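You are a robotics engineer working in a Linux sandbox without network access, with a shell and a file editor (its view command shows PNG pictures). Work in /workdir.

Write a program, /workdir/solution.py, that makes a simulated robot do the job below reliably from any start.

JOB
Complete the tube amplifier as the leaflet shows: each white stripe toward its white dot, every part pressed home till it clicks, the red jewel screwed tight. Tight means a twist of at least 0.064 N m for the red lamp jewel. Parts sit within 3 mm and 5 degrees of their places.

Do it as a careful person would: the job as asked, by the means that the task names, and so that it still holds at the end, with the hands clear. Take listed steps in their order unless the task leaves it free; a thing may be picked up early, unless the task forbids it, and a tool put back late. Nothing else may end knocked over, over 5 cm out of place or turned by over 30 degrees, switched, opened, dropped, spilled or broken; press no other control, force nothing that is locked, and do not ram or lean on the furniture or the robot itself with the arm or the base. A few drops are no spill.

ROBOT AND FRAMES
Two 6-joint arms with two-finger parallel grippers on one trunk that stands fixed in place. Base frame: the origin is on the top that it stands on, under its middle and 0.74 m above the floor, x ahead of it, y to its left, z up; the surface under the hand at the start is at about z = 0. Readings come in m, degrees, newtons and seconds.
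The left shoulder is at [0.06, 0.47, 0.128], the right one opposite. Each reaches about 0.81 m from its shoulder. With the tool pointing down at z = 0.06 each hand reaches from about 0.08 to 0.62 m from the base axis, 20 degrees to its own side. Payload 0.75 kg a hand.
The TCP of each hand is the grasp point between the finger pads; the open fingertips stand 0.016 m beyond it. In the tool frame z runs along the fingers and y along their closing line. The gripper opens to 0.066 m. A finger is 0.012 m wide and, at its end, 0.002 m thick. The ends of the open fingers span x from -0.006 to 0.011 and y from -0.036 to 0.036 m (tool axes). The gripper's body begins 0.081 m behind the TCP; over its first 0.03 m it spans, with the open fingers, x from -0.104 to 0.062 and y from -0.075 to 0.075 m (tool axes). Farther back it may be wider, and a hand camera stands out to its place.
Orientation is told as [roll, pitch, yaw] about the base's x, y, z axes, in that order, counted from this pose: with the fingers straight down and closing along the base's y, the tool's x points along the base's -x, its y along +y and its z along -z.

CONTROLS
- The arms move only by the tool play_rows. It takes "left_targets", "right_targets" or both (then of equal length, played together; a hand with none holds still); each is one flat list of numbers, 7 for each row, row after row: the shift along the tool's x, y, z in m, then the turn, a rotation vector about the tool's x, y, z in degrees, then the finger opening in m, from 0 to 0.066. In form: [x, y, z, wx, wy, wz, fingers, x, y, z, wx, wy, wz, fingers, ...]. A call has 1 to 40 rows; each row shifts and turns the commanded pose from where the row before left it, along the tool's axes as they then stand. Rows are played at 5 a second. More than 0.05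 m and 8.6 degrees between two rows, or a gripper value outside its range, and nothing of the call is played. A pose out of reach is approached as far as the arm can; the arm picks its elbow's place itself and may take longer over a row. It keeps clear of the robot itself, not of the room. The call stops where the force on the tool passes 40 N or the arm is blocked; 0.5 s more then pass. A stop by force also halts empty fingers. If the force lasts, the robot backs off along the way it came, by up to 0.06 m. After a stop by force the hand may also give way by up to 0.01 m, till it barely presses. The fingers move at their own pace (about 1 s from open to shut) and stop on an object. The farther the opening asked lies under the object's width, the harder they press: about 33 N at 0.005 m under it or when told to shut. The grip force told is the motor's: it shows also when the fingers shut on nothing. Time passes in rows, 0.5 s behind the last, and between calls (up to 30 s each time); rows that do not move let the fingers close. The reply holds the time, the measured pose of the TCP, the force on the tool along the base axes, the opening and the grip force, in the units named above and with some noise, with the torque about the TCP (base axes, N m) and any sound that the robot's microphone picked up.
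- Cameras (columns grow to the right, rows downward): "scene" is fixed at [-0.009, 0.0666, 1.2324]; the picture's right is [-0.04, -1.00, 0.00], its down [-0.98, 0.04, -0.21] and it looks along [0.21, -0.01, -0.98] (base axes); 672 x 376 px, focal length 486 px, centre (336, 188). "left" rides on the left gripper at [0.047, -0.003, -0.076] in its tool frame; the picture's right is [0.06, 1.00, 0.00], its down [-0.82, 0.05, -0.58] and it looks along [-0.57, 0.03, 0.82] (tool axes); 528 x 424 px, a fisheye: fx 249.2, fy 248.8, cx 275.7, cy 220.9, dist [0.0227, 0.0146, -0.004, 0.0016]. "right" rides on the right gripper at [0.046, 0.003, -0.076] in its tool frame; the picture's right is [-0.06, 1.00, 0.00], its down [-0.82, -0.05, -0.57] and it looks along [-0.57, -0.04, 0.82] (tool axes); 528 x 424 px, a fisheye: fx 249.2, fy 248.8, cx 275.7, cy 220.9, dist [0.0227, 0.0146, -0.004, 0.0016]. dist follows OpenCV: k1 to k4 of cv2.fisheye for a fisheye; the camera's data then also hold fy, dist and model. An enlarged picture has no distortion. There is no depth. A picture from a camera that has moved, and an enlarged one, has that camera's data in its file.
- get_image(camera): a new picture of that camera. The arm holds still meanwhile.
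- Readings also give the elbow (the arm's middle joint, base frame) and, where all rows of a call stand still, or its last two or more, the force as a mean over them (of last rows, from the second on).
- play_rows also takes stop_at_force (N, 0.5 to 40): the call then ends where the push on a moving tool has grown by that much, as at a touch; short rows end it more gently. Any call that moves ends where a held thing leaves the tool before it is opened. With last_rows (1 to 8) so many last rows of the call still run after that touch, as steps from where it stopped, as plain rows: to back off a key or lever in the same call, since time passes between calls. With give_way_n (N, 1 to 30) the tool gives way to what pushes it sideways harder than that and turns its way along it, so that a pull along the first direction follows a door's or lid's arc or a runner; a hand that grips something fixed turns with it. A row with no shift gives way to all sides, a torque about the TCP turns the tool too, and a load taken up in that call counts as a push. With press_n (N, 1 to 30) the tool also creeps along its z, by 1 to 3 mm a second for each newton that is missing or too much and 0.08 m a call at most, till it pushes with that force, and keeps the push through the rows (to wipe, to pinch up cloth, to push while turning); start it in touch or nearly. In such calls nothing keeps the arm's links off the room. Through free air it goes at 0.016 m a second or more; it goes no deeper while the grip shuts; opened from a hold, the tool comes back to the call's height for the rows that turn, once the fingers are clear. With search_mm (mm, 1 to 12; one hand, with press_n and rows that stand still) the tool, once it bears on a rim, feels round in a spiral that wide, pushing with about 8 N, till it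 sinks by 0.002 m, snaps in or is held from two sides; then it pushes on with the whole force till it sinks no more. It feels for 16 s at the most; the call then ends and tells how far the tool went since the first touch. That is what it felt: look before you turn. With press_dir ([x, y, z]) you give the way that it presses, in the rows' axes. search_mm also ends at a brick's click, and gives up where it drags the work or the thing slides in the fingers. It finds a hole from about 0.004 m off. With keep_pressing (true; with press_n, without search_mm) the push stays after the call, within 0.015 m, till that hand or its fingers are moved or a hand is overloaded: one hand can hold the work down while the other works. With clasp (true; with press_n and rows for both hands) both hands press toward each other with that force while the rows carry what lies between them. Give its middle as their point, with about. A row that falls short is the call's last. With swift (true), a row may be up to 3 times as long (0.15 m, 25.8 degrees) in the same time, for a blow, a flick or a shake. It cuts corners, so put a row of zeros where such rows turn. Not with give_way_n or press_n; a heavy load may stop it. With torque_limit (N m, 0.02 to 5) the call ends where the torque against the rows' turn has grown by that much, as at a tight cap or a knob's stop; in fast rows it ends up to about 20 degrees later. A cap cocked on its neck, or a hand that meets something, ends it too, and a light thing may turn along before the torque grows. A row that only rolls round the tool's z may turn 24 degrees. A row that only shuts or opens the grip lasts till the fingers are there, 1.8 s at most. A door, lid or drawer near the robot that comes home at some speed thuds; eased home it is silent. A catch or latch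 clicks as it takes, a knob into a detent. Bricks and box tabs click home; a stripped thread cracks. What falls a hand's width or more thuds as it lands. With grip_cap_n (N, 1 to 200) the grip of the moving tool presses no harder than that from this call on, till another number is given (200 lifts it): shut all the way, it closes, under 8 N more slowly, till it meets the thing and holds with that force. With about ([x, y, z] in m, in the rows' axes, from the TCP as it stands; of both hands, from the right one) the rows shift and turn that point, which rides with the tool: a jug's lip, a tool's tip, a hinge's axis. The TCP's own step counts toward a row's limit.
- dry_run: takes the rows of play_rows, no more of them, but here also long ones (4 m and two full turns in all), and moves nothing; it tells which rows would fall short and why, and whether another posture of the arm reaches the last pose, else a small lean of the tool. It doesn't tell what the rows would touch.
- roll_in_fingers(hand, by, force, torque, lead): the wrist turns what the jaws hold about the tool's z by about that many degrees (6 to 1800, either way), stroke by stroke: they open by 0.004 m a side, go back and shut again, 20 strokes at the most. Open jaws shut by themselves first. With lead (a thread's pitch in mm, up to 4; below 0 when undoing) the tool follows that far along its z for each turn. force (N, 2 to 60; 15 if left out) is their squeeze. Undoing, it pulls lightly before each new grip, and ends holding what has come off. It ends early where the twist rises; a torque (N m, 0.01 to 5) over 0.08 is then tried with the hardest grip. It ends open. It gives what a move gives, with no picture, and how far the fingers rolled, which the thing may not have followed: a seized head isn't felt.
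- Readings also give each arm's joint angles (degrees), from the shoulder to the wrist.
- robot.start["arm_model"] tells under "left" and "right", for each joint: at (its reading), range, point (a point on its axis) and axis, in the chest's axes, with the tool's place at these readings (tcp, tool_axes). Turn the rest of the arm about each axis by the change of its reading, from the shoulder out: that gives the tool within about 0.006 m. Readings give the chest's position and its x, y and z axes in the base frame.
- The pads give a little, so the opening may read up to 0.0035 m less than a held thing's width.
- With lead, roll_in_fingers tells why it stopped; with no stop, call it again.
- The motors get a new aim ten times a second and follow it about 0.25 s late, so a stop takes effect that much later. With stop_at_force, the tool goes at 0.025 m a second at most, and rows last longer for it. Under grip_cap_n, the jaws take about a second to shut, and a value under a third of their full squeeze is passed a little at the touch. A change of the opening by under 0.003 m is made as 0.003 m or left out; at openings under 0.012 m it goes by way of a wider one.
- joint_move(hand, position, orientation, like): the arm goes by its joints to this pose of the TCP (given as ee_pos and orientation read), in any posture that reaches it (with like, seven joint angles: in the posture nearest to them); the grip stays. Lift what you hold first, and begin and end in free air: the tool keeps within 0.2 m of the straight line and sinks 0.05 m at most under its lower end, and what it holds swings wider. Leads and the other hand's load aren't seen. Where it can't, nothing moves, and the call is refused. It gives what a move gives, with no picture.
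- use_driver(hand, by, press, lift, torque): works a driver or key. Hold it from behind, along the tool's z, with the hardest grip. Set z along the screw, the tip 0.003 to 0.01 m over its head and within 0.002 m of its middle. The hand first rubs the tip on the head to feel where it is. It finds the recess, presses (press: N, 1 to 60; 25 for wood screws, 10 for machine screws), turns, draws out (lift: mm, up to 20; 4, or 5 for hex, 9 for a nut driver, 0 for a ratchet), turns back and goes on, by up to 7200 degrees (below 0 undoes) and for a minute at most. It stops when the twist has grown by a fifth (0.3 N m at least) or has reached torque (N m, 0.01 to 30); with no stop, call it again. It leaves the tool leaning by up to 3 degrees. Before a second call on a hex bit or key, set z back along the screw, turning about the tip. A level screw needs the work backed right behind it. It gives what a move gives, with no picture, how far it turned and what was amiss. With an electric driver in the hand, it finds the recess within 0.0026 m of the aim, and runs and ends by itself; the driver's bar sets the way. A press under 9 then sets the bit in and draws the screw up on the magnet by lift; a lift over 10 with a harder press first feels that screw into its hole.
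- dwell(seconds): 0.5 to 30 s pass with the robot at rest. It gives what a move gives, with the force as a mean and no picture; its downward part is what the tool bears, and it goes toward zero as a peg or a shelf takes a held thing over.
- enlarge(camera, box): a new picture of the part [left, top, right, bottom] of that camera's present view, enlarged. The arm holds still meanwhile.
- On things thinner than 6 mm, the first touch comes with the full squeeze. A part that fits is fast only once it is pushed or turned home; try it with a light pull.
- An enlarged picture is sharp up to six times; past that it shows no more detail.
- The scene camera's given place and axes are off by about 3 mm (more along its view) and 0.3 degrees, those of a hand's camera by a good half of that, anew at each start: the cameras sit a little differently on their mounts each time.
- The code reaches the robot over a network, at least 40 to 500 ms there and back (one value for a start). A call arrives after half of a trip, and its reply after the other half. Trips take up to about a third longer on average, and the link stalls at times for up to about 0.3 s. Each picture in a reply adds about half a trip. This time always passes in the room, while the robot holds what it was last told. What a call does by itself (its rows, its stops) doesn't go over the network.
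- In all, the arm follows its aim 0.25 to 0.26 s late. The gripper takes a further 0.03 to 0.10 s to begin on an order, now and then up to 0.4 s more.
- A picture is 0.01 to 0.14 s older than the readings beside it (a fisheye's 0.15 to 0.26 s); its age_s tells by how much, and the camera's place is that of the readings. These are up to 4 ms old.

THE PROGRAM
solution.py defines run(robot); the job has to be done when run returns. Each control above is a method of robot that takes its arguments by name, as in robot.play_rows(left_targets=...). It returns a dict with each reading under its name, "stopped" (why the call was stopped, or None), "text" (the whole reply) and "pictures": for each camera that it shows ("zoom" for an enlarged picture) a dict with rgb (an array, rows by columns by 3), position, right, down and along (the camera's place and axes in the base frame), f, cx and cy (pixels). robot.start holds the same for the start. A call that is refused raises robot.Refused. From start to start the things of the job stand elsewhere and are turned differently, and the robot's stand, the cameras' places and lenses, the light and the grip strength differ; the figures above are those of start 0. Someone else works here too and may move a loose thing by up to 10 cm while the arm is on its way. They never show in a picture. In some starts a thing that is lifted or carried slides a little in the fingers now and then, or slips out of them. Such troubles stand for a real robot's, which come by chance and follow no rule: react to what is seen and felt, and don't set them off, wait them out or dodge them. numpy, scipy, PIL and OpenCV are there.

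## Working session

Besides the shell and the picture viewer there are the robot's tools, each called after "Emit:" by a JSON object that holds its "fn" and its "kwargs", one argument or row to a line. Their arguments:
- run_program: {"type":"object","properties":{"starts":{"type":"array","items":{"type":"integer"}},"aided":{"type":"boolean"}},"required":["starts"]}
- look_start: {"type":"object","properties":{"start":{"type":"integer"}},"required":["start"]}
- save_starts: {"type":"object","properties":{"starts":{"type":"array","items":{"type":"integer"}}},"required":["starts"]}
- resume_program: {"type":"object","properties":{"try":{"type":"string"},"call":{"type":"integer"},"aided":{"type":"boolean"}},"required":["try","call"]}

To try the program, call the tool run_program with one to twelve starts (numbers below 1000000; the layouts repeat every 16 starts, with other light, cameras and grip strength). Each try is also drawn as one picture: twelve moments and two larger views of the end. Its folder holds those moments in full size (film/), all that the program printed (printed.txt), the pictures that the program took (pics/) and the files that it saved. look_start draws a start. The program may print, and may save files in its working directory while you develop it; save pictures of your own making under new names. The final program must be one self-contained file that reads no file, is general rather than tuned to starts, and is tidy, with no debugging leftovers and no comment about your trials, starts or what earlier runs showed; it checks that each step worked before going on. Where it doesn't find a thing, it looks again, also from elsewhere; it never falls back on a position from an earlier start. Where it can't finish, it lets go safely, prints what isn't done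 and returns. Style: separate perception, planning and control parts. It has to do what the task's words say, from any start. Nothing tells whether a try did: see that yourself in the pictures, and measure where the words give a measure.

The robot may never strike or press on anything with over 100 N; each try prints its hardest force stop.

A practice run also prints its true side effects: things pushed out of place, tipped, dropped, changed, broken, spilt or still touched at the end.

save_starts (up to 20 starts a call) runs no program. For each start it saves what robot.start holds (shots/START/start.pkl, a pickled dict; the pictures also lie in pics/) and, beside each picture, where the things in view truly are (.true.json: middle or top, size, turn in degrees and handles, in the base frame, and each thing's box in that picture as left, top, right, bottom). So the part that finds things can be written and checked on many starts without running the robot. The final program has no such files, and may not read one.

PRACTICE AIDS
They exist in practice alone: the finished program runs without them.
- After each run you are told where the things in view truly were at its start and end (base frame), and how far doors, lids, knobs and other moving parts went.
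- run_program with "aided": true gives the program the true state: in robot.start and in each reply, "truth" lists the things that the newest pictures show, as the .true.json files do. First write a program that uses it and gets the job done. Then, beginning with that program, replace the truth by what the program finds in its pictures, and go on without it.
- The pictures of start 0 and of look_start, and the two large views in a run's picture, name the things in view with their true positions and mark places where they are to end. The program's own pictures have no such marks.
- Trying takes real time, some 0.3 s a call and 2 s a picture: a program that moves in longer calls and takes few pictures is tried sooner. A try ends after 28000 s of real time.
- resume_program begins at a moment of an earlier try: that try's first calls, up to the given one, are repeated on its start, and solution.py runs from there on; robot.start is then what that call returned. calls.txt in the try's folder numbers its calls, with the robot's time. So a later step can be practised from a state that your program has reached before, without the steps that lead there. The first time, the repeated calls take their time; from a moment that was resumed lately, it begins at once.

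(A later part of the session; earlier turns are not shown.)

```bash
cd /workdir; cat src/s6_plan.py
```

```text
# ======================================================================================
# Planning
# ======================================================================================

TABLE = Solid.box((-0.6, 0.6), (-1.0, 1.0), (-0.2, 0.0))
# Parts may lie anywhere without having been seen, so the hands travel above this slab.
CLUTTER = Solid.box((-0.6, 0.6), (-1.0, 1.0), (-0.2, 0.035))
TRAVEL_GAP, APPROACH, HOVER = 0.02, 0.06, 0.012
JOINT_LEVERS = rad(np.array([0.45, 0.45, 0.35, 0.15, 0.2, 0.08]))
LOOK_TURN = rot_y(rad(10))
REGRASP_COST, TURNS, FROM_ABOVE = 1.5, 36, rad(52)
HANDOVER_ZONE = np.array([[-0.24, -0.16, 0.08], [-0.1, 0.16, 0.2]])


@dataclass
class Scene:
    """What is known to stand where."""
    fixed: list
    obstacles: list = field(default_factory=list)
    loose: list = field(default_factory=list)
    seated: list = field(default_factory=list)

    def solids(self, without=None, tight=False):
        """The obstacles' bodies err on the large side; `tight` takes that margin off."""
        parts = [part for part in self.loose + self.seated if part is not without]
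        return (self.fixed + [solid.shrunk(0.009 * tight) for solid in self.obstacles]
                + [solid for part in parts for solid in part.solids()])


@dataclass
class Move:
    """A planned tool pose for an arm, with the fingers' opening on the way there."""
    arm: object
    pose: np.ndarray
    opening: float
    cost: float


def cheapest(costs, surcharge, chunk=60):
    """The index and the total of the lowest cost, where surcharge(indices) is dear to work out."""
    order, best, best_cost = np.argsort(costs), None, np.inf
    order = order[np.isfinite(costs[order])]
    for first in range(0, len(order), chunk):
        batch = order[first:first + chunk]
        if costs[batch[0]] >= best_cost - 0.1 - 0.01 * first / chunk:
            break
        totals = costs[batch] + surcharge(batch)
        if totals.min() < best_cost:
            best, best_cost = batch[np.argmin(totals)], totals.min()
    return best, best_cost


def crowding(gaps, least, ample):
    """The cost of coming near to things: nothing from an ample gap on, endless under the least."""
    return np.where(gaps < least, np.inf, 3 * np.clip((ample - gaps) / (ample - least), 0, None) ** 2)


def strain(kin, poses):
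    """The cost of nearness to the arm's limits, for each row of poses that are gone through."""
    return crowding(kin.room(kin.joints_for(poses)).min(-1), 0.0, 12.0) / 3


def grasps(heights, tilts, depths):
    """Tool poses in a part's frame. The pads meet its axis at a height, a depth beyond the TCP; the
    tool is tilted from the part's top and turned round it. Returns the poses, heights, tilts, depths."""
    height, tilt, depth, turn = grid(heights, tilts, depths, np.arange(TURNS) * 2 * np.pi / TURNS).T
    rotation = rot_z(turn) @ rot_y(tilt) @ TOOL_DOWN
    pads = turned(rotation, PAD + UP * depth[:, None])
    return frame(rotation, UP * height[:, None] - pads), height, tilt, depth


def grasp_tilt(grip):
    """The angle between the tool and the direction in which the held part goes in."""
    return np.arccos(np.clip(-grip[..., 2, 2], -1, 1))


def open_for(kind, spare=0.014):
    return round(float(kind.width + spare), 3)


def random_turns(rng, count):
    return Rotation.from_quat(rng.normal(size=(count, 4))).as_matrix()


class Planner:
    """Chooses grasps, places and paths. It moves nothing."""

    def __init__(self, scene, arms):
        self.scene, self.arms, self.rng = scene, arms, np.random.default_rng(0)

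    def other(self, arm):
        return self.arms[1 - self.arms.index(arm)]

    def between_arms(self):
        return np.mean([arm.kin.true_shoulder for arm in self.arms], 0) * Y_AXIS

    def surroundings(self, arm, without=None):
        return self.scene.solids(without) + self.other(arm).solids()

    @staticmethod
    def gaps(arm, poses, balls, solids):
        """For each row of poses: how near the arm comes to the solids."""
        joints = arm.kin.joints_for(poses)
        return arm_gaps(arm.kin, joints.reshape(-1, 6), balls, solids).reshape(joints.shape[:-1]).min(-1)

    def can_stand(self, arm, pose):
        return (arm.kin.room(arm.kin.joints_for(pose)) > 0
                and self.gaps(arm, pose[None, None], arm.balls(), self.surroundings(arm))[0] > 0.01)

    # ---- paths

    def path(self, arm, goal):
        """Joint angles that lead to the goal with room to spare, or None."""
        start, balls = arm.joints(), arm.balls()
        solids = self.surroundings(arm) + [CLUTTER]
        ends = np.stack([start, goal])
        end_gaps = np.stack([arm_gaps(arm.kin, ends, balls, solids[:-1]), arm_gaps(arm.kin, ends, balls, solids[-1:])])

        def clear(joints):
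            from_ends = length((joints[:, None] - ends) * JOINT_LEVERS)
            needed = np.minimum(end_gaps[:, None] - 0.002 + 0.12 * from_ends, TRAVEL_GAP).min(-1)
            return ((arm_gaps(arm.kin, joints, balls, solids[:-1]) > needed[0])
                    & (arm_gaps(arm.kin, joints, balls, solids[-1:]) > needed[1]))

        def passable(a, b):
            return clear(np.linspace(a, b, int(length((b - a) * JOINT_LEVERS) / 0.015) + 3)[1:-1]).all()

        if passable(start, goal):
            return [goal]
        for spread in (12, 30, 6, 50, 20):
            nodes = self.stepping_stones(arm.kin, start, goal, spread)
            route = shortest_route(np.r_[ends, nodes[clear(nodes)][:70]], passable)
            if route:
                return route
        return None

    def stepping_stones(self, kin, start, goal, spread):
        """Joint angles that a path might pass: lifted or drawn back from the ends, and scattered."""
        poses = kin.true_pose(np.linspace(start, goal, 5))
        lifted = [shifted(poses, UP * rise) for rise in (0.03, 0.07, 0.12, 0.18)]
        lifted += [backed_off(poses[::4], distance) for distance in (0.04, 0.1)]
        scattered = start + (goal - start) * self.rng.uniform(-0.1, 1.1, (150, 1)) + self.rng.normal(0, spread, (150, 6))
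        nodes = np.r_[kin.joints_for(np.concatenate(lifted)), [PARKED], scattered]
        return nodes[kin.room(nodes) > 0]

    # ---- looking

    def watch(self, arm, holder, count=12000):
        """A move from which the arm's camera sees the part in the holder's hand from the white dots' side."""
        part = holder.carried()
        points = transform(part.pose, np.linspace(0, part.kind.height, 5)[:, None] * UP)
        low, high = [-rad(85), rad(5), 0.17, -np.pi], [rad(85), rad(55), 0.36, np.pi]
        azimuth, rise, distance, roll = self.rng.uniform(low, high, (count, 4)).T
        directions = np.cos(rise)[:, None] * level_directions(np.pi + azimuth) + np.sin(rise)[:, None] * UP
        eyes = part.middle + directions * distance[:, None]
        rotation = axes_from(-directions, UP) @ rot_z(roll) @ LOOK_TURN
        poses = frame(rotation, eyes - rotation @ place(arm.kin.mount))
        costs = ((azimuth / rad(45)) ** 2 + ((rise - rad(22)) / rad(22)) ** 2 + 10 * (distance - 0.17)
                 + 3 * (angle_between(directions, holder.eye() - part.middle) < rad(35))
                 + 0.6 * length((arm.kin.joints_for(poses) - arm.joints()) * JOINT_LEVERS)
                 + strain(arm.kin, poses[:, None]) / 2)
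        sweep = Solid.turned_on_lathe([(-0.24, 0.13), (-0.07, 0.13)]).moved(holder.pose())
        solids, balls = self.surroundings(arm) + [sweep, CLUTTER], hand_balls(WIDE_OPEN)
        blinds = [solid for solid in self.scene.solids() if solid.distance(points).min() > 0] + holder.solids(False)[2:]

        def surcharge(batch):
            extra = crowding(self.gaps(arm, poses[batch, None], balls, solids), 0.012, 0.025)
            for k in np.flatnonzero(np.isfinite(extra)):
                extra[k] += 5 * np.mean(hidden(solids_between(blinds, points, eyes[batch[k]]), points, eyes[batch[k]]))
            return extra

        best, cost = cheapest(costs, surcharge, chunk=30)
        return None if best is None else Move(arm, poses[best], WIDE_OPEN, cost)

    # ---- seating

    def seating_costs(self, arm, seat, poses):
        """The cost of seating a part for each of the tool's poses with the part at home."""
        stages = np.stack([poses, shifted(poses, UP * (seat.entry + HOVER)), backed_off(poses, 0.045)], 1)
        tilt = np.arccos(np.clip(-pointing(poses)[:, 2], -1, 1))
        costs = strain(arm.kin, stages) + (tilt / rad(6 if seat.kind is JEWEL else 16)) ** 2
        usable = np.isfinite(costs) & (tilt < rad(48))
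        costs[~usable] = np.inf
        if usable.any():
            gaps = self.gaps(arm, stages[usable], hand_balls(open_for(seat.kind, 0.01)), self.scene.solids())
            costs[usable] += crowding(gaps, 0.0005, 0.008) / (3 if seat.kind.short else 1)
        return costs

    def seating(self, arm, seat):
        """The move that takes the held part home, or None if this grasp will not do. While the stripe
        has not been found, the side that was seen least is turned to the dot."""
        part = arm.held
        rolls = ROLLS[:1] if part.roll_known else ROLLS[::5]
        poses = seat.pose @ inverse(arm.grip @ frame(rot_z(rolls)))
        costs = self.seating_costs(arm, seat, poses)
        travel = length((arm.kin.joints_for(poses) - arm.joints()) * JOINT_LEVERS) + 0.3 * pose_gap(poses, arm.pose())[1]
        if part.kind.stripe is not None and not part.roll_known:
            unseen = ndimage.uniform_filter1d(part.unseen, len(ROLLS) // 4, mode="wrap")[::5]
            travel += 6 * (1 - unseen / unseen.max())
        best = np.argmin(costs + travel)
        return Move(arm, poses[best], arm.opening, costs[best]) if np.isfinite(costs[best]) else None

    @lru_cache(4)
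    def grasp_options(self, seat, roll_known):
        """For each arm: grasps of the part and what it costs to get it home from each."""
        kind = seat.kind
        (low, high), depths = kind.holds, np.array([9.5] if kind.short else [3, 7, 10, 12.5]) * MM
        final, _, final_tilt, _ = grasps([high], rad(np.arange(-40, 41, 8)), depths[:1])
        final_costs = {}
        for arm in self.arms:
            costs = self.seating_costs(arm, seat, seat.pose @ final).reshape(-1, TURNS)
            costs = np.minimum(ndimage.maximum_filter1d(costs, 3, mode="wrap"), costs + 1.5)
            if kind.stripe is None:
                costs[:] = costs.min(1, keepdims=True)
            elif not roll_known:
                costs[:] = np.minimum(costs, costs.min(1, keepdims=True) + 3 * REGRASP_COST).mean(1, keepdims=True)
            final_costs[arm] = costs.ravel()
        options = {}
        for arm in self.arms:
            own, others = final_costs[arm].min(), final_costs[self.other(arm)].min()
            if kind.short:
                tilts = rad(np.r_[45, 50, 75:181:15])
                poses, _, tilt, _ = grasps([high], np.r_[tilts, -tilts], depths)
                set_down = min(own, others) + REGRASP_COST + (tilt / rad(30)) ** 2
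                handed_on = min(others, own + REGRASP_COST) + REGRASP_COST + 1 + ((np.abs(tilt) - rad(140)) / rad(70)) ** 2
                least = rad(130 if kind is JEWEL else 70)
                costs = np.where(np.abs(tilt) < FROM_ABOVE, set_down, np.where(np.abs(tilt) > least, handed_on, np.inf))
            else:
                tilts = rad(np.arange(45, 136, 15))
                poses, height, tilt, depth = grasps(np.linspace(low, high, 5), np.r_[tilts, -tilts], depths)
                share = (height - low) / (high - low)
                from_low = (others + REGRASP_COST + 3 * np.abs(share - 0.25) + 0.4 * (tilt < 0)
                            + ((np.abs(tilt) - rad(100)) / rad(50)) ** 2)
                from_high = own + 2 * REGRASP_COST + 2 * (1 - share) + ((np.abs(tilt) - rad(80)) / rad(60)) ** 2
                costs = np.minimum(np.where(share < 0.6, from_low, np.inf), np.where(share > 0.6, from_high, np.inf))
                costs += ((depth - depths[0]) / 0.008) ** 2
            stood_up = min(own, others) + REGRASP_COST + (final_tilt / rad(30)) ** 2 if kind.stands else np.inf
            options[arm] = np.r_[final, poses], np.r_[np.minimum(final_costs[arm], stood_up), costs]
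        return options

    # ---- picking up and putting down

    def pick(self, arm, part, seat, tight=False):
        """The best move to take a loose part for a seat, or None. In a tight place the fingers may
        brush things, and any grasp will do, as the part can be set down elsewhere."""
        poses, costs = self.grasp_options(seat, part.roll_known)[arm]
        poses, costs = part.pose @ poses, np.minimum(costs, 5 * REGRASP_COST) if tight else costs
        steep = (pointing(poses)[:, 2] < -0.45) & np.isfinite(costs)
        poses, costs = poses[steep], costs[steep]
        stages = np.stack([poses, shifted(poses, 0.02 * UP), backed_off(poses, APPROACH / 2), backed_off(poses, APPROACH)], 1)
        costs = costs + strain(arm.kin, stages) + (np.arccos(-pointing(poses)[:, 2].clip(-1, 1)) / rad(45)) ** 2
        shift, turn = pose_gap(stages[:, 3], arm.pose())
        costs += 0.5 * np.minimum(turn / rad(20) + shift / 0.03, 1)
        solids, best_move = self.scene.solids(part, tight), None
        for spare, penalty in ((0.016, 0.0), (0.007, 0.7)):
            opening = open_for(part.kind, spare)
            best, cost = cheapest(costs + penalty, lambda batch: crowding(
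                self.gaps(arm, stages[batch][:, [0, 2, 3]], hand_balls(opening), solids), -0.002 if tight else 0.0005, 0.005) / 2)
            if best is not None and (best_move is None or cost < best_move.cost):
                best_move = Move(arm, poses[best], opening, cost)
        return best_move

    def put_down(self, arm, count=4000):
        """A move that sets the held part on a free spot between the arms, or None. It is stood up if it
        can stand; a short one that is let go at a slight slant drops onto its foot."""
        kind, rng = arm.held.kind, self.rng
        spots = rng.uniform([-0.27, -0.42, 0], [0.08, 0.42, 0], (count, 3))
        spots[:, 2] = ground_height(spots)
        rim = spots[:, None] + circle((0, 0, 0), kind.height / 2 + 0.025, 8)[0]
        flat = np.all(ground_height(rim) == spots[:, 2:], 1) & (spots[:, 2] < DECK)
        upright = kind.stands & (rng.random(count) < 0.8)
        slant = upright * kind.short * rng.uniform(0, rad(16), count)
        toward_tool = np.arctan2(-arm.grip[2, 1], -arm.grip[2, 0])
        rolled = rot_z(-toward_tool + rng.normal(0, 0.25, count))
        rests = np.where(upright[:, None, None], frame(rot_y(-slant) @ rolled, np.outer(np.sin(slant), UP) * kind.radius),
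                         resting_poses(kind)[0][0] @ frame(rolled))
        poses = frame(rot_z(rng.uniform(0, 2 * np.pi, count)), spots) @ rests @ inverse(arm.grip)
        stages = np.stack([poses, shifted(poses, 0.03 * UP), backed_off(poses, APPROACH)], 1)
        solids, opening = self.scene.solids(), open_for(kind)
        room = gap_to_solids(spots[:, None] + 0.01 * UP, kind.height / 2,
                             [solid for solid in solids if solid.high[2] > BOARD_TOP], enough=0.07)
        costs = (np.where(flat, 5 * ~upright + (slant / rad(12)) ** 2, np.inf) + strain(arm.kin, stages)
                 + np.arccos(-pointing(poses)[:, 2].clip(-1, 1)) ** 2 + crowding(room, 0.015, 0.07)
                 + 8 * length(spots - self.between_arms() - [-0.2, 0, 0]))
        best, cost = cheapest(costs, lambda batch: crowding(
            self.gaps(arm, stages[batch], hand_balls(opening), solids), -0.001, 0.004) / 3)
        return None if best is None else Move(arm, poses[best], opening, cost)

    # ---- handing over

    def handover(self, giver, seat):
        """Moves for the giver and the taker that bring both hands to the held part, or None."""
        taker, kind = self.other(giver), giver.held.kind
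        options = self.grasp_options(seat, giver.held.roll_known)[taker]
        opening, closed = open_for(kind), open_for(kind, 0)
        if kind.stands and grasp_tilt(giver.grip) < (FROM_ABOVE + rad(8) if kind.short else rad(30)):
            return None
        finite = np.flatnonzero(np.isfinite(options[1]) & (grasp_tilt(options[0]) < (FROM_ABOVE if kind.short else 4)))
        if not len(finite):
            return None
        finite = finite[np.argsort(options[1][finite] + self.rng.uniform(0, 0.2, len(finite)))][:900]
        meetings, balls = giver.grip @ options[0][finite], hand_balls(opening)
        gaps = [gap_to_solids(transform(backed_off(relative, back), balls[:, :3]), balls[:, 3], hand_solids(closed))
                for relative in (meetings, inverse(meetings)) for back in (0, 0.025, 0.05)]
        costs = options[1][finite] + crowding(np.min(gaps, 0), 0.002, 0.012)
        chosen = np.argsort(costs)[:60:3]
        meetings, costs = meetings[chosen], costs[chosen]

        middle = self.between_arms()
        gives = frame(random_turns(self.rng, 3000), middle + self.rng.uniform(*HANDOVER_ZONE, (3000, 3)))
        gives = np.r_[gives, [giver.pose()]]
        give_stages = np.stack([gives, backed_off(gives, 0.05)], 1)
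        travel = length((giver.kin.joints_for(gives) - giver.joints()) * JOINT_LEVERS)
        give_costs = (strain(giver.kin, give_stages) + 6 * place(gives)[:, 2] + 0.4 * travel + 0.3 * (travel > 0.01)
                      + 2 * length((place(gives) - middle - HANDOVER_ZONE.mean(0))[:, :2])
                      + crowding(-pointing(gives)[:, 2], -0.4, 0.5) / 2)
        usable = np.argsort(give_costs)[:500]
        give_stages, give_costs = give_stages[usable], give_costs[usable]
        takes = (give_stages[:, None, 0] @ meetings).reshape(-1, 4, 4)
        take_stages = np.stack([takes, backed_off(takes, APPROACH)], 1)
        costs = ((give_costs[:, None] + costs).ravel() + strain(taker.kin, take_stages)
                 + crowding(-pointing(takes)[:, 2], -0.4, 0.5) / 2)
        solids = self.scene.solids() + [CLUTTER]

        def surcharge(batch):
            mine = give_stages[batch // len(meetings)]
            gaps = np.minimum(self.gaps(giver, mine, np.r_[balls, giver.cargo()], solids),
                              self.gaps(taker, take_stages[batch], balls, solids))
            return crowding(np.minimum(gaps, links_gap(giver.kin, mine[:, 0], taker.kin, takes[batch])), 0.012, 0.025)

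        best, cost = cheapest(costs, surcharge)
        if best is None:
            return None
        return (Move(giver, give_stages[best // len(meetings), 0], giver.opening, cost),
                Move(taker, takes[best], opening, cost))


def links_gap(kin, poses, other_kin, other_poses):
    """How near each arm's forearm comes to the other arm's forearm and hand."""
    chains = [k.true_chain(k.joints_for(p)) for k, p in ((kin, poses), (other_kin, other_poses))]
    gaps = []
    for (elbow, wrist, _), (far_elbow, far_wrist, far_tool) in (chains, chains[::-1]):
        along = np.stack([*np.linspace(far_elbow, far_wrist, 6), *np.linspace(far_wrist, place(far_tool), 5)], 1)
        gaps.append(gap_to_link(along, np.r_[[FOREARM_RADIUS] * 7, 0.06, 0.09, 0.06, 0.03], elbow, wrist, FOREARM_RADIUS))
    return np.minimum(*gaps)


def solids_between(solids, points, eye):
    """Those of the solids that may stand between the eye and the points."""
    low, high = np.minimum(points.min(0), eye) - 0.005, np.maximum(points.max(0), eye) + 0.005
    return [solid for solid in solids if np.all(solid.low < high) and np.all(solid.high > low)]


def shortest_route(nodes, passable):
    """The shortest way from the first node to the second; its legs are tested only when needed."""
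    distances = length((nodes[:, None] - nodes) * JOINT_LEVERS) + 0.05
    tested = set()
    for _ in range(150):
        before = dijkstra(distances, indices=0, return_predecessors=True)[1]
        if before[1] < 0:
            break
        route = [1]
        while route[0]:
            route.insert(0, before[route[0]])
        for a, b in zip(route, route[1:]):
            if (a, b) not in tested and not passable(nodes[a], nodes[b]):
                distances[a, b] = distances[b, a] = np.inf
                break
            tested.add((a, b))
        else:
            return list(nodes[route[1:]])
    return None
```

```bash
cd /workdir; cat src/s5_parts.py src/s4_view.py
```

```text
# ======================================================================================
# Perception: the pose of one part
# ======================================================================================

def spread_along(line, spacing):
    """Evenly spaced points on a line of (height, radius) pairs, with its direction there."""
    points, directions = [], []
    for a, b in zip(line, line[1:]):
        count = max(1, round(length(b - a) / spacing))
        points.append(a + (b - a) * (np.arange(count)[:, None] + 0.5) / count)
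        directions.append(np.tile(unit(b - a), (count, 1)))
    return np.concatenate(points), np.concatenate(directions)


@cache
def edge_samples(kind, spacing):
    outline = [np.concatenate(x) for x in zip(*(spread_along(o, spacing) for o in kind.outlines))]
    rims = [circle(UP * z, r, round(2 * np.pi * r / spacing / 1.3)) for z, r in kind.rims]
    points, normals = (np.concatenate(x) for x in zip(*rims))
    return *outline, points, np.cross(UP, normals)


def part_edges(kind, pose, eye, spacing=2 * MM):
    """Points on the part's edges that show from the eye, with the edges' directions."""
    outline, slope, rim_points, rim_directions = edge_samples(kind, spacing)
    eye = transform(inverse(pose), eye)
    (z, r), (dz, dr) = outline.T, slope.T
    cosine = (r + dr / dz * (eye[2] - z)) / (np.hypot(eye[0], eye[1]) + 1e-9)
    grazed = np.abs(cosine) < 0.97
    z, r, dz, dr, swing = z[grazed], r[grazed], dz[grazed], dr[grazed], np.arccos(cosine[grazed])
    points, directions = [rim_points], [rim_directions]
    for side in (1, -1):
        out = level_directions(np.arctan2(eye[1], eye[0]) + side * swing)
        points.append(out * r[:, None] + UP * z[:, None])
        directions.append(unit(np.cross(out * dz[:, None] - UP * dr[:, None], points[-1] - eye)))
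    points, directions = np.concatenate(points), np.concatenate(directions)
    shown = ~hidden(kind.opaque, points, eye, -0.05 * MM)
    shown &= np.abs(dot(directions, unit(points - eye))) < 0.9
    return transform(pose, points[shown]), directions[shown] @ axes(pose).T


def edge_profiles(kind, pose, views, offsets):
    """For the part's edge points in all views: their place, their normal, the picture's edge
    strength at offsets along that normal, and the size of a pixel there."""
    found = []
    for view in views:
        points, directions = part_edges(kind, pose, view.eye)
        pixels = view.project(points)
        shown = view.shows(pixels) & ~hidden(view.blinds, points, view.eye, 0.5 * MM)
        points, directions, pixels = points[shown], directions[shown], pixels[shown]
        normals = unit(np.cross(directions, points - view.eye))
        across = (view.project(points + 1e-4 * normals) - pixels) * 1e4
        along = view.project(points + 1e-4 * directions) - pixels
        if len(points):
            strength = view.edge_strength(pixels[:, None] + across[:, None] * offsets[:, None], along[:, None])
            found.append((points, normals, strength, 1 / length(across)))
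    return [np.concatenate(x) for x in zip(*found)] if found else None


def fit_part(kind, pose, views, reach=4 * MM, doubt=None):
    """Move a part's pose till its edges lie on those of the pictures. The roll is kept.

    `doubt` is the covariance of the given pose: turn about the part's middle, then shift.
    """
    hold = np.linalg.inv(np.diag([0.3] * 3 + [0.01] * 3) ** 2 if doubt is None else doubt)
    moved = np.zeros(6)
    for width in np.geomspace(reach / 2, 0.25 * MM, 5):
        offsets = np.linspace(-2.5, 2.5, 41) * max(width, 0.5 * MM)
        profiles = edge_profiles(kind, pose, views, offsets)
        if profiles is None:
            break
        points, normals, strength, pixel = profiles
        middle, axis = transform(pose, kind.middle), pointing(pose)
        slopes = np.c_[np.cross(points - middle, normals), normals]
        slopes[:, :3] -= np.outer(slopes[:, :3] @ axis, axis)
        strength, step = np.maximum(strength, 0) ** 2, np.zeros(6)
        spread = np.hypot(width, pixel)
        for _ in range(6):
            near = np.exp(-0.5 * ((offsets - (slopes @ step)[:, None]) / spread[:, None]) ** 2)
            votes = strength * near
            total = votes.sum(1)
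            weight = total / (total + 0.02 * near.sum(1) + 1e-9) / (4 * spread) ** 2
            gaps = votes @ offsets / (total + 1e-9)
            step = np.linalg.solve(slopes.T @ (slopes * weight[:, None]) + hold,
                                   slopes.T @ (weight * gaps) - hold @ moved)
        step[:3] -= axis * (step[:3] @ axis)
        pose, moved = nudged(pose, step, middle), moved + step
    return pose


def edge_score(kind, pose, views):
    """The share of the part's edges that the pictures bear out."""
    profiles = edge_profiles(kind, pose, views, np.linspace(-0.6, 0.6, 9) * MM)
    return 0.0 if profiles is None else profiles[2].max(1).sum() / (len(profiles[2]) + 25)


# For each tint, the ranges of red over green, of blue over green and of its brightness against the ground.
TINTS = {"blue": [(0.1, 1.05), (1.2, 9), (0.1, 9)], "red": [(2.7, 99), (0.1, 9), (0.1, 9)],
         "black": [(0.85, 1.7), (0.45, 1.15), (0.01, 0.55)], "brown": [(1.5, 2.6), (0.1, 0.9), (0.3, 0.8)],
         "cream": [(0.9, 1.25), (0.75, 1.1), (1.0, 9)], "dusky": [(0.9, 1.27), (0.77, 1.1), (0.3, 0.88)],
         "grey": [(0.9, 1.25), (0.75, 1.1), (0.6, 1.8)]}


def surface_colour(kind, pose, stretch, view):
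    """The median colour of a stretch of the part's surface, or None if it hardly shows."""
    eye = transform(inverse(pose), view.eye)
    z, r = spread_along(stretch, 2 * MM)[0].T
    out = level_directions(np.arctan2(eye[1], eye[0]) + np.linspace(-0.6, 0.6, 7))
    points = (out[:, None] * (r[:, None] + 0.1 * MM) + UP * (z[:, None] + 0.1 * MM)).reshape(-1, 3)
    points = transform(pose, points[~hidden(kind.opaque, points, eye, -0.1 * MM)])
    pixels = view.project(points[~hidden(view.blinds, points, view.eye)])
    pixels = pixels[view.shows(pixels)]
    return np.median(sample(view.rgb, pixels), 0) + 1 if len(pixels) > 3 else None


def tint_score(kind, pose, views, rough=False):
    """How well the colours at this pose suit the kind, from 0.3 to 1. For a rough pose, only the
    kind's first tint counts."""
    around, misfit = circle(transform(pose, kind.middle), kind.height / 2 + 0.015, 32)[0], 0.0
    grounds = [np.median(sample(view.rgb, view.project(around)).mean(1)) + 1 for view in views]
    for tint, stretch in list(kind.tints.items())[:1 if rough else None]:
        colours = [surface_colour(kind, pose, stretch, view) for view in views]
        shades = [[c[0] / c[1], c[2] / c[1], c.mean() / ground] for c, ground in zip(colours, grounds) if c is not None]
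        shade = np.median(shades, 0) if shades else None
        misfit += np.sum(np.log(shade / np.clip(shade, *np.transpose(TINTS[tint]))) ** 2) if shades else 0.025
    return 0.3 + 0.7 * np.exp(-misfit / 0.2 ** 2)


def end_for_end(kind, pose):
    return pose @ frame(rot_x(np.pi), UP * kind.height)


def slid_into_place(kind, pose, views, reach):
    """The pose slid along the part's axis to where the edges across it match best."""
    offsets = np.arange(-reach, reach + 1e-6, 0.4 * MM)
    profiles = edge_profiles(kind, pose, views, offsets)
    if profiles is None:
        return pose
    _, normals, strength, _ = profiles
    columns = np.round((np.outer(normals @ pointing(pose), offsets) + reach) / (0.4 * MM)).astype(int)
    votes = np.take_along_axis(np.maximum(strength, 0), np.minimum(columns, len(offsets) - 1), 1).sum(0)
    return shifted(pose, pointing(pose) * offsets[np.argmax(np.convolve(votes, np.ones(3), "same"))])


def fit_score(kind, pose, views):
    """How well the pictures bear out a part at this pose. A knob's pointer tells its top."""
    score = edge_score(kind, pose, views) * tint_score(kind, pose, views)
    if kind is KNOB:
        evidence, seen = stripe_evidence(kind, pose, views)
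        score *= 1 + 0.4 * (min(evidence.max(), 0.6) - 0.3) * min(seen.max(), 1)
    return score


def best_fit(kind, poses, views, reach, doubt=None):
    """The best of the fits from several first guesses, as (score, pose)."""
    fits = [fit_part(kind, pose, views, reach, doubt) for pose in poses]
    slid = [slid_into_place(kind, pose, views, 2 * reach) for pose in fits]
    fits += [fit_part(kind, b, views, 2 * MM, doubt) for a, b in zip(fits, slid) if pose_gap(a, b)[0] > 1 * MM]
    return max(((fit_score(kind, pose, views), pose) for pose in fits), key=lambda fit: fit[0])


ROLLS = rad(np.arange(0, 360, 1.5))


def line_contrast(kind, pose, line, view):
    """For every roll: how much a narrow line on the part outshines its sides, and how well it shows."""
    (z, r), (dz, dr) = (x.T for x in spread_along(line, length(line[1] - line[0]) / 7))
    out = level_directions(ROLLS[:, None, None] + np.array([-2.4, -0.8, 0, 0.8, 2.4]) * MM / r[:, None])
    points = transform(pose, (out * r[:, None, None] + UP * z[:, None, None]).reshape(-1, 3)).reshape(out.shape)
    pixels, middles = view.project(points), points[:, :, 2]
    tone = np.log(sample(view.rgb, pixels).mean(-1) + 20)
    contrast = tone[..., 1:4].mean(-1) - 0.7 * tone[..., ::4].max(-1) - 0.3 * tone[..., ::4].min(-1)
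    normals = (out[:, :, 2] * dz[:, None] - UP * dr[:, None]) @ axes(pose).T
    weights = np.clip(dot(normals, unit(view.eye - middles)) - 0.15, 0, 0.5) * view.shows(pixels[:, :, 2])
    weights *= ~hidden(view.blinds, middles.reshape(-1, 3), view.eye).reshape(weights.shape)
    return (contrast * weights).sum(1) / (weights.sum(1) + 0.05), 2 * weights.mean(1)


def stripe_evidence(kind, pose, views):
    """For every roll: how much speaks for the white stripe being there, and how well it showed."""
    total, seen = np.zeros(len(ROLLS)), np.zeros(len(ROLLS))
    for view in views:
        contrast, weight = line_contrast(kind, pose, kind.stripe, view)
        if kind is SMALL_TUBE:
            # A glint on the glass runs on beyond the stripe's end.
            glint = line_contrast(kind, pose, kind.stripe + [19 * MM, 0], view)[0]
            contrast -= np.maximum(glint, 0)
        total, seen = total + contrast * weight, seen + weight
    return total / (seen + 0.15), seen


def find_stripe(kind, pose, view):
    """The stripe's roll from the pose's x axis, how clearly it showed, and how well each roll showed.
    The part's outline is fitted to this very view first, so that the camera's error drops out."""
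    pose = fit_part(kind, pose, [view], 1.5 * MM, np.diag([rad(0.7)] * 3 + [0.7 * MM] * 3) ** 2)
    evidence, seen = stripe_evidence(kind, pose, [view])
    best = np.argmax(evidence)
    near = np.arange(best - 6, best + 7)
    peak = np.maximum(evidence[near % len(ROLLS)] - 0.4 * evidence[best], 1e-9)
    return peak @ near / peak.sum() * ROLLS[1], evidence[best], seen


# ======================================================================================
# Perception: pictures
# ======================================================================================

EDGE_NOISE = 0.6


def sample(image, pixels):
    """The image's values at an array of sub-pixel places."""
    flat = pixels.reshape(-1, 2).astype(np.float32)
    width = min(len(flat), 4096)
    grid = np.concatenate([flat, np.zeros((-len(flat) % width, 2), np.float32)]).reshape(-1, width, 2)
    values = cv2.remap(image, grid, None, cv2.INTER_LINEAR, borderMode=cv2.BORDER_REPLICATE)
    return values.reshape(-1, *image.shape[2:])[:len(flat)].reshape(*pixels.shape[:-1], *image.shape[2:])


def picture_pose(picture):
    u, _, vt = np.linalg.svd(np.stack([picture["right"], picture["down"], picture["along"]], 1))
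    return frame(u @ vt, picture["position"])


class View:
    """A picture with its lens and the camera's pose in the chassis frame."""

    def __init__(self, picture, pose):
        self.rgb = np.ascontiguousarray(picture["rgb"])
        self.focal = np.array([picture["f"], picture.get("fy", picture["f"])], float)
        self.centre = np.array([picture["cx"], picture["cy"]]) - 0.5
        self.fisheye = picture["dist"] if picture.get("model") == "fisheye" else None
        self.pose, self.read_pose = pose, picture_pose(picture)
        self.size = np.array(self.rgb.shape[1::-1])
        self.blinds = list(CHASSIS)

    @property
    def eye(self):
        return self.pose[:3, 3]

    def gray(self):
        return cv2.cvtColor(self.rgb, cv2.COLOR_RGB2GRAY).astype(np.float32)

    @cached_property
    def edges(self):
        """Sharp edges as bytes: strength times cosine and sine of twice their direction."""
        tone = np.sqrt(self.rgb.astype(np.float32) + 8)
        tone = cv2.GaussianBlur(tone, (0, 0), 0.8) - cv2.GaussianBlur(tone, (0, 0), 4)
        dx, dy = cv2.Sobel(tone, -1, 1, 0), cv2.Sobel(tone, -1, 0, 1)
        xx, yy, xy = (cv2.transform(product, np.ones((1, 3))) for product in (dx * dx, dy * dy, dx * dy))
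        scale = 2.5 * cv2.GaussianBlur(xx + yy, (0, 0), 2.5) + EDGE_NOISE
        return (np.clip(np.dstack([yy - xx, -2 * xy]) / scale[..., None], -1, 1) * 127 + 128).astype(np.uint8)

    def edge_strength(self, pixels, directions):
        """How well an edge with the given direction in the picture shows, from -1 to 1."""
        (x, y), found = np.moveaxis(unit(directions), -1, 0), (sample(self.edges, pixels) - 128.0) / 127
        return found[..., 0] * (x * x - y * y) + found[..., 1] * 2 * x * y

    def _bent(self, angle):
        k, square = self.fisheye, angle * angle
        return 1 + square * (k[0] + square * (k[1] + square * (k[2] + square * k[3])))

    def project(self, points, pose=None):
        pose = self.pose if pose is None else pose
        local = (np.asarray(points) - pose[:3, 3]) @ pose[:3, :3]
        if self.fisheye is None:
            return local[..., :2] / np.maximum(local[..., 2:], 1e-4) * self.focal + self.centre
        out = np.hypot(local[..., :1], local[..., 1:2]) + 1e-12
        angle = np.arctan2(out, local[..., 2:])
        return local[..., :2] * (angle * self._bent(angle) / out) * self.focal + self.centre

    def rays(self, pixels):
        flat = (np.asarray(pixels, float) - self.centre) / self.focal
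        if self.fisheye is None:
            local = np.concatenate([flat, np.ones_like(flat[..., :1])], -1)
        else:
            angle = out = np.linalg.norm(flat, axis=-1, keepdims=True) + 1e-12
            for _ in range(8):
                angle = out / self._bent(angle)
            local = np.concatenate([flat * np.sin(angle) / out, np.cos(angle)], -1)
        return unit(local @ self.pose[:3, :3].T)

    def on_level(self, pixels, height):
        rays = self.rays(pixels)
        return self.eye + rays * (height - self.eye[2]) / np.minimum(rays[..., 2:], -1e-3)

    def shows(self, pixels, margin=3):
        return np.all((pixels > margin) & (pixels < self.size - 1 - margin), -1)

    def edge_normals(self, points, tangents, outward):
        """Where edge points fall in the picture, and the edges' outward normals there."""
        pixels = self.project(points)
        along = self.project(points + 1e-4 * tangents) - pixels
        normals = unit(np.stack([along[:, 1], -along[:, 0]], 1))
        facing = np.sum(normals * (self.project(points + 1e-4 * outward) - pixels), 1, keepdims=True)
        return pixels, normals * np.where(facing < 0, -1, 1)


def peak_offsets(strength, offsets, reach):
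    """For each row of strengths: the refined offset and the height of its best peak."""
    best = np.clip(np.argmax(strength * np.exp(-0.5 * (offsets / reach) ** 2), 1), 2, len(offsets) - 3)
    rows = np.arange(len(best))
    before, top, after = (strength[rows, best + k] for k in (-2, 0, 2))
    shift = 0.5 * (before - after) / np.minimum(before - 2 * top + after, -1e-3)
    return offsets[best] + np.clip(shift, -1, 1) * (offsets[2] - offsets[0]), top


# ======================================================================================
# Perception: the chassis
# ======================================================================================

def chassis_marks():
    """Edge points on the chassis with normals that point from bright to dark."""
    rings = [((*p, OCTAL_TOP), 0.0155, 24, 1) for p in OCTAL_SOCKETS]
    rings += [((*p, NOVAL_TOP), 0.011, 20, 1) for p in NOVAL_SOCKETS]
    rings += [((*p, NOVAL_TOP), 0.0065, 14, -1) for p in NOVAL_SOCKETS]
    rings += [((*p, DECK), 0.002, 8, 1) for p in WHITE_DOTS]
    drawn = [(*circle(centre, radius, count), sign) for centre, radius, count, sign in rings]
    return np.concatenate([p for p, _, _ in drawn]), np.concatenate([n * sign for _, n, sign in drawn])


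MARKS, MARK_NORMALS = chassis_marks()
MARK_TANGENTS = np.cross(MARK_NORMALS, UP)


def search_chassis(view, reach, turns):
    """Camera poses at which the chassis marks match the picture roughly, the best first."""
    blurred = cv2.GaussianBlur(np.log(view.gray() + 10), (0, 0), 2.0)
    slope = np.stack([cv2.Sobel(blurred, -1, 1, 0), cv2.Sobel(blurred, -1, 0, 1)], -1)
    slope /= np.linalg.norm(slope, axis=-1, keepdims=True) + 0.15
    xs, ys = (np.arange(-r, r + 1e-6, 0.004) for r in reach)
    shifts = np.stack([*np.meshgrid(xs, ys), np.zeros((len(ys), len(xs)))], -1).reshape(-1, 3)
    found = []
    for turn in turns:
        pose = nudged(view.pose, np.r_[0, 0, turn, 0, 0, 0], view.eye)
        scores = []
        for chunk in np.array_split(shifts, len(shifts) // 1500 + 1):
            points = MARKS[::3] + chunk[:, None]
            pixels = view.project(points, pose)
            normals = unit(view.project(points + 1e-4 * MARK_NORMALS[::3], pose) - pixels)
            scores.append(np.sum(-np.sum(sample(slope, pixels) * normals, -1) * view.shows(pixels), 1))
        scores = np.concatenate(scores)
        for _ in range(2):
            best = np.argmax(scores)
            found.append((scores[best], shifted(pose, -shifts[best])))
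            scores[np.linalg.norm(shifts - shifts[best], axis=1) < 0.02] = -np.inf
    return [pose for _, pose in sorted(found, key=lambda item: -item[0])]


def fit_chassis(view, pose, reaches=(6, 4, 2.5, 1.5)):
    """Refine a camera pose on the marks. Returns it, its weights and the count of marks met."""
    gray, seen = view.gray(), View.__new__(View)
    seen.__dict__.update(view.__dict__, pose=pose)
    spread = np.r_[[0.05] * 3, [0.01] * 3]
    for reach in reaches:
        pixels, normals = seen.edge_normals(MARKS, MARK_TANGENTS, MARK_NORMALS)
        offsets = np.arange(-reach - 1, reach + 1.01, 0.5)
        profile = sample(gray, pixels[:, None] + normals[:, None] * offsets[:, None])
        gaps, strength = peak_offsets(profile[:, :-4] - profile[:, 4:], offsets[2:-2], reach)
        usable = seen.shows(pixels) & (strength > 12)
        slopes = np.stack([np.sum((seen.project(MARKS, nudged(seen.pose, 1e-5 * e, DECK_MIDDLE)) - pixels)
                                  * normals, 1) * 1e5 for e in np.eye(6)], 1)
        step = np.zeros(6)
        for scale in (reach, reach / 2, reach / 4, reach / 4):
            weight = usable / (1 + ((slopes @ step - gaps) / scale) ** 2)
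            information = slopes.T @ (slopes * weight[:, None]) + np.diag(spread ** -2.0)
            step = np.linalg.solve(information, slopes.T @ (weight * gaps))
        seen.pose = nudged(seen.pose, step, DECK_MIDDLE)
    met = int(np.sum(usable & (np.abs(slopes @ step - gaps) < 0.4)))
    floor = np.diag(np.r_[[rad(0.04)] * 3, [0.00012] * 3] ** 2)
    weights = np.linalg.cholesky(np.linalg.inv(0.25 * np.linalg.inv(information) + floor)).T
    return seen.pose, weights, met
```

```bash
cd /workdir; cut -c1-260 runs/016_start4/log.txt | head -90
```

```text
    #1 t0.8 l join p[-3.1 208.6 254.4] F[-0.7, -0.1, -1.4] T[-0.02, -0.04, 0.02] gap 66.0/0 
    #2 t2.3 l play4 p[-48.3 340.0 325.5] F[0.0, 0.2, -1.5] T[0.03, -0.05, 0.08] gap 66.0/0 
FILL@2 t2 0 blue capacitor
TAKE@2 t2 
    #3 t3.6 l play1 p[-49.4 341.5 327.0] F[-0.4, 0.0, -2.2] T[-0.02, -0.08, 0.01] gap 47.9/0 
    #4 t5.7 l play7 p[95.4 321.8 91.2] F[0.9, -0.7, 1.6] T[-0.01, 0.0, -0.08] gap 47.9/0 
    #5 t6.8 l dwel p[95.9 321.7 90.4] F[0.1, -0.1, 2.0] T[0.01, 0.06, -0.06] gap 47.9/0 
  confirm@6 blue capacitor r=True score [0.79] moved [0.1 -0.2 -0.1] turn [-0.0 0.2 -0.0] at [144.5 330.8 24.1] axis [-56.1 -11.7] roll -167.3 known 0 stripes [] cpu 0.1
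CLOSE_ON@6 t7 left tilt 90 at [94.7 320.3 31.6] q[  3.  15. 109.   1.  57.  13.]
    #7 t8.3 l play2 p[95.4 321.8 66.5] F[0.6, 0.5, 1.8] T[-0.06, 0.03, 0.06] gap 47.9/0 
    #8 t9.8 l play4 p[94.6 320.9 33.1] F[0.4, 0.0, 2.0] T[0.01, 0.05, 0.01] gap 47.9/0 
    #9 t10.6 l play1 p[95.8 320.1 30.7] F[-3.5, -0.1, 0.3] T[-0.01, 0.07, 0.04] gap 47.9/0 
    #10 t11.9 l play1 p[97.1 319.6 30.9] F[-1.5, -1.0, 1.0] T[-0.04, 0.08, -0.02] gap 30.3/33 
    #11 t13.2 l play3 p[97.2 319.7 50.4] F[0.9, -0.5, -3.0] T[-0.04, -0.04, 0.03] gap 30.3/33 
    #12 t14.7 l play4 p[94.7 320.1 90.9] F[0.1, 0.3, -3.9] T[-0.01, -0.06, -0.06] gap 30.3/33 
REGRASP_FOR@12 t15 
HAND_OVER@12 t15 cost 4.3
    #13 t21.2 l play27 p[-107.3 -71.5 129.0] F[0.2, -0.6, 0.8] T[0.05, 0.01, -0.03] gap 30.3/33 
    #14 t22.3 r play1 p[-45.5 -594.8 326.2] F[-0.4, -0.6, -0.6] T[-0.03, 0.03, 0.0] gap 45.9/0 
    #15 t23.2 r join p[-45.5 -594.8 326.2] F[0.8, 0.0, 0.9] T[-0.03, 0.05, -0.02] gap 45.9/0 
    #16 t29.8 r play29 p[-104.2 -135.9 174.0] F[1.6, 0.6, 1.0] T[-0.05, 0.02, 0.02] gap 45.9/0 
    #17 t30.9 l dwel p[-108.3 -71.4 127.3] F[-0.6, 0.3, 0.5] T[0.01, 0.03, -0.04] gap 30.3/34 
    #19 t32.4 r dwel p[-104.6 -136.1 173.0] F[-0.2, 0.2, 1.5] T[-0.02, 0.03, 0.03] gap 45.9/0 
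  measure_held@20 blue capacitor r=None score [0.8  0.72] moved [-1.5 -1.0 1.5] turn [-0.4 0.7 -0.1] grip [-17.5 0.0 7.3] axis [57.3 -0.2] known 0 stripes [] cpu 0.1
CLOSE_ON@20 t32 right tilt 105 at [-126.4 -83.4 156.7] q[  57.   21.  103.   89.   51. -147.]
    #21 t34.0 r play3 p[-114.2 -114.9 167.1] F[-1.9, -4.4, -0.7] T[-0.03, -0.04, 0.08] gap 45.9/0 
    #22 t35.7 r play5 p[-124.0 -87.0 157.3] F[-2.0, -5.2, 0.6] T[0.01, -0.03, 0.09] gap 45.9/0 
    #23 t36.6 r play1 p[-125.9 -84.1 156.1] F[-2.4, -4.2, 0.6] T[0.0, -0.01, 0.08] gap 45.9/0 
    #24 t37.9 r play1 p[-126.0 -83.6 155.3] F[-1.8, -5.5, 1.3] T[-0.11, 0.15, 0.1] gap 30.3/33 
    #25 t38.9 l play1 p[-108.3 -71.5 127.1] F[-0.4, -0.3, 1.3] T[0.0, -0.08, -0.02] gap 46.2/0 
    #26 t40.8 l play6 p[-74.6 -27.8 150.9] F[1.2, 0.0, -2.2] T[-0.03, -0.06, 0.06] gap 46.2/0 
    #27 t42.0 r dwel p[-125.2 -82.8 155.7] F[-0.8, -2.5, 1.0] T[-0.06, 0.06, 0.05] gap 30.3/32 
    #29 t43.4 l dwel p[-74.1 -27.6 151.7] F[-0.6, -0.8, -2.3] T[-0.04, -0.04, 0.07] gap 46.2/0 
  measure_held@30 blue capacitor r=None score [0.69 0.74] moved [0.0 0.8 -0.9] turn [0.1 -0.3 0.0] grip [16.3 0.2 7.4] axis [55.4 -0.2] known 0 stripes [] cpu 0.1
HAND_OVER@30 t43 cost 1.3
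    #31 t49.1 r play22 p[-216.4 -212.7 102.0] F[-0.7, 3.8, 1.3] T[-0.02, 0.0, -0.04] gap 30.3/33 
    #32 t50.8 l play5 p[-194.5 -127.0 151.6] F[2.6, -3.4, -1.4] T[0.03, -0.05, -0.04] gap 46.2/0 
    #33 t52.0 r dwel p[-216.7 -212.9 102.0] F[0.3, 3.7, -0.2] T[-0.06, -0.02, -0.04] gap 30.3/33 
    #35 t53.4 l dwel p[-193.4 -126.6 151.4] F[1.2, -4.1, -0.9] T[-0.01, -0.04, -0.07] gap 46.2/0 
  measure_held@36 blue capacitor r=None score [0.78 0.59] moved [1.2 0.2 -1.3] turn [0.0 0.2 -0.3] grip [16.1 0.9 9.0] axis [55.3 0.2] known 0 stripes [] cpu 0.2
CLOSE_ON@36 t53 left tilt 0 at [-205.6 -177.9 120.9] q[  70.   14.  114.   98.   30. -116.]
    #37 t55.2 l play3 p[-196.3 -148.5 136.3] F[-0.3, 3.2, 0.2] T[-0.02, 0.08, -0.05] gap 46.2/0 
    #38 t56.2 l play1 p[-197.9 -148.5 137.1] F[0.7, -4.4, -1.3] T[0.04, -0.02, 0.04] gap 46.2/0 
    #39 t57.7 l play4 p[-204.1 -175.9 122.1] F[0.0, 3.8, 0.3] T[-0.02, 0.02, -0.07] gap 46.2/0 
    #40 t58.5 l play1 p[-204.8 -178.2 120.5] F[-0.9, 3.7, 1.0] T[0.02, 0.04, -0.02] gap 46.2/0 
    #41 t59.8 l play1 p[-205.2 -179.5 120.2] F[-1.4, 4.2, 1.1] T[0.04, -0.08, 0.28] gap 30.3/33 
    #42 t60.9 r play1 p[-216.5 -213.9 102.4] F[0.3, 2.0, -1.2] T[-0.04, 0.02, 0.05] gap 46.2/0 
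    #43 t62.6 r play5 p[-241.3 -250.4 144.3] F[-0.4, 3.5, -0.4] T[0.06, 0.03, 0.04] gap 46.2/0 
    #44 t63.7 l dwel p[-205.7 -179.9 120.3] F[-1.7, 2.8, 0.1] T[0.02, -0.03, 0.07] gap 30.3/33 
    #46 t65.2 r dwel p[-241.1 -251.2 143.8] F[-0.1, 2.6, -0.8] T[0.05, 0.02, -0.01] gap 46.2/0 
  measure_held@47 blue capacitor r=None score [0.66 0.72] moved [-0.8 -0.8 0.0] turn [0.1 0.0 -0.1] grip [3.0 -0.5 22.7] axis [-0.0 0.1] known 0 stripes [] cpu 0.1
LINE_UP@47 t65 
    #48 t69.3 l play15 p[71.1 -12.2 138.0] F[-4.4, 5.1, -2.1] T[-0.06, -0.01, -0.03] gap 30.3/33 
    #49 t70.2 l play1 p[69.3 -13.7 138.2] F[-4.6, 4.1, -1.1] T[-0.06, -0.05, 0.01] gap 30.3/32 
    #50 t71.6 r play1 p[-242.7 -252.0 144.3] F[-0.4, 0.6, 0.5] T[-0.03, -0.02, -0.04] gap 66.0/0 
    #51 t74.9 r play13 p[-51.4 -43.4 153.4] F[-0.1, -6.2, 0.7] T[-0.07, 0.01, -0.06] gap 66.0/0 
    #52 t76.1 l dwel p[69.0 -14.6 138.2] F[-3.6, 3.4, -1.3] T[-0.03, -0.03, -0.01] gap 30.3/33 
    #54 t77.5 r dwel p[-51.3 -42.1 153.7] F[-0.4, -5.9, 0.8] T[-0.04, -0.01, -0.03] gap 66.0/0 
  measure_held@55 blue capacitor r=None score [0.78 0.74] moved [0.1 -1.0 -0.7] turn [-0.1 -0.1 -0.0] grip [2.4 -0.3 23.3] axis [-0.1 0.1] known 0 stripes [] cpu 0.1
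LOWER@55 t78 home [69.8 -13.3 114.8] tilt 0.1 q[ 44.  30.  63.   1.  87. -60.]
    #56 t79.0 l play2 p[70.2 -14.6 130.4] F[2.5, -2.2, 1.0] T[0.06, 0.04, 0.08] gap 30.3/33 
    #57 t79.8 l play1 p[70.2 -13.5 127.1] F[3.9, -4.7, 0.3] T[0.0, 0.03, -0.03] gap 30.3/33 
    #58 t80.7 l play1 p[70.0 -12.9 127.2] F[-1.0, 0.4, -1.8] T[-0.06, -0.05, -0.02] gap 30.3/33 
    #59 t81.6 l play1 p[69.9 -12.9 129.3] F[-3.1, 3.1, -1.3] T[-0.03, -0.06, 0.02] gap 30.3/33 
    #60 t82.5 l play1 p[69.7 -14.2 128.5] F[3.9, -3.9, 0.3] T[0.05, 0.01, 0.01] gap 30.3/33 
    #61 t83.3 l play1 p[69.7 -12.2 127.6] F[-0.6, -0.1, 0.2] T[-0.02, -0.05, -0.02] gap 30.3/33 
    #62 t84.3 l play1 p[70.8 -13.2 128.4] F[-2.6, 2.1, -1.3] T[0.02, 0.01, -0.03] gap 30.3/32 
    #63 t86.0 l play5 p[70.1 -13.5 119.1] F[1.8, 0.7, 10.3] T[0.19, 0.09, -0.01] gap 30.3/33 
    #64 t87.0 l play2 p[70.2 -13.6 119.1] F[-0.4, 1.3, 5.2] T[-0.17, -0.22, -0.01] gap 30.3/33 
    #65 t88.5 l play4 p[69.1 -12.4 135.3] F[0.3, -0.4, -3.4] T[-0.03, -0.09, 0.02] gap 30.3/34 
!! lower@65 Failed: the blue capacitor did not go into its seat
REGRASP_FOR@65 t88 
LINE_UP@65 t88 
    #66 t89.4 l play1 p[69.7 -13.2 137.2] F[-0.4, 0.9, -3.1] T[-0.07, -0.06, -0.02] gap 30.3/33 
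    #67 t90.3 r play1 p[-45.3 -41.3 144.6] F[0.0, 0.3, 1.5] T[-0.04, -0.03, -0.04] gap 66.0/0 
    #68 t91.5 l dwel p[69.8 -13.3 137.8] F[0.1, 0.1, -2.8] T[0.0, -0.05, -0.02] gap 30.3/33 
    #70 t92.9 r dwel p[-45.0 -41.8 143.8] F[0.4, 1.7, 1.1] T[-0.04, 0.04, -0.05] gap 66.0/0 
  measure_held@71 blue capacitor r=None score [0.77 0.73] moved [-0.2 -0.2 1.0] turn [0.1 -0.1 -0.0] grip [2.2 -0.6 23.1] axis [-0.2 0.1] known 0 stripes [] cpu 0.1
LOWER@71 t93 home [70.1 -13.2 114.6] tilt 0.2 q[ 44.  30.  63.   1.  87. -60.]
    #72 t94.4 l play2 p[69.5 -13.9 127.6] F[0.8, -1.6, 1.4] T[0.1, 0.03, 0.02] gap 30.3/33 
    #73 t95.2 l play1 p[69.5 -12.7 127.6] F[0.0, 1.3, -0.9] T[-0.05, 0.01, -0.02] gap 30.3/34 
    #74 t96.1 l play1 p[70.3 -13.2 128.2] F[-5.4, 4.2, -1.9] T[0.07, 0.04, -0.03] gap 30.3/33 
    #75 t97.0 l play1 p[70.0 -13.5 127.2] F[0.3, -2.9, 2.1] T[0.09, 0.02, -0.05] gap 30.3/34 
    #76 t98.7 l play5 p[70.3 -13.1 119.0] F[0.7, -1.3, 11.1] T[0.17, 0.13, 0.01] gap 30.3/33 
    #77 t99.7 l play2 p[70.4 -13.2 119.0] F[-0.3, 0.0, 4.0] T[-0.16, -0.21, 0.01] gap 30.3/32 
    #78 t101.2 l play4 p[68.7 -12.1 133.1] F[-0.5, 0.3, -2.7] T[-0.07, -0.03, -0.01] gap 30.3/33 
!! lower@78 Failed: the blue capacitor did not go into its seat
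    #79 t105.0 l play15 p[-48.8 342.2 324.2] F[2.8, 0.8, 1.6] T[-0.04, -0.04, -0.05] gap 30.3/33 
    #80 t111.4 r play28 p[-46.1 -595.0 328.1] F[3.4, -0.3, 2.1] T[-0.06, -0.07, 0.01] gap 66.0/0 
```

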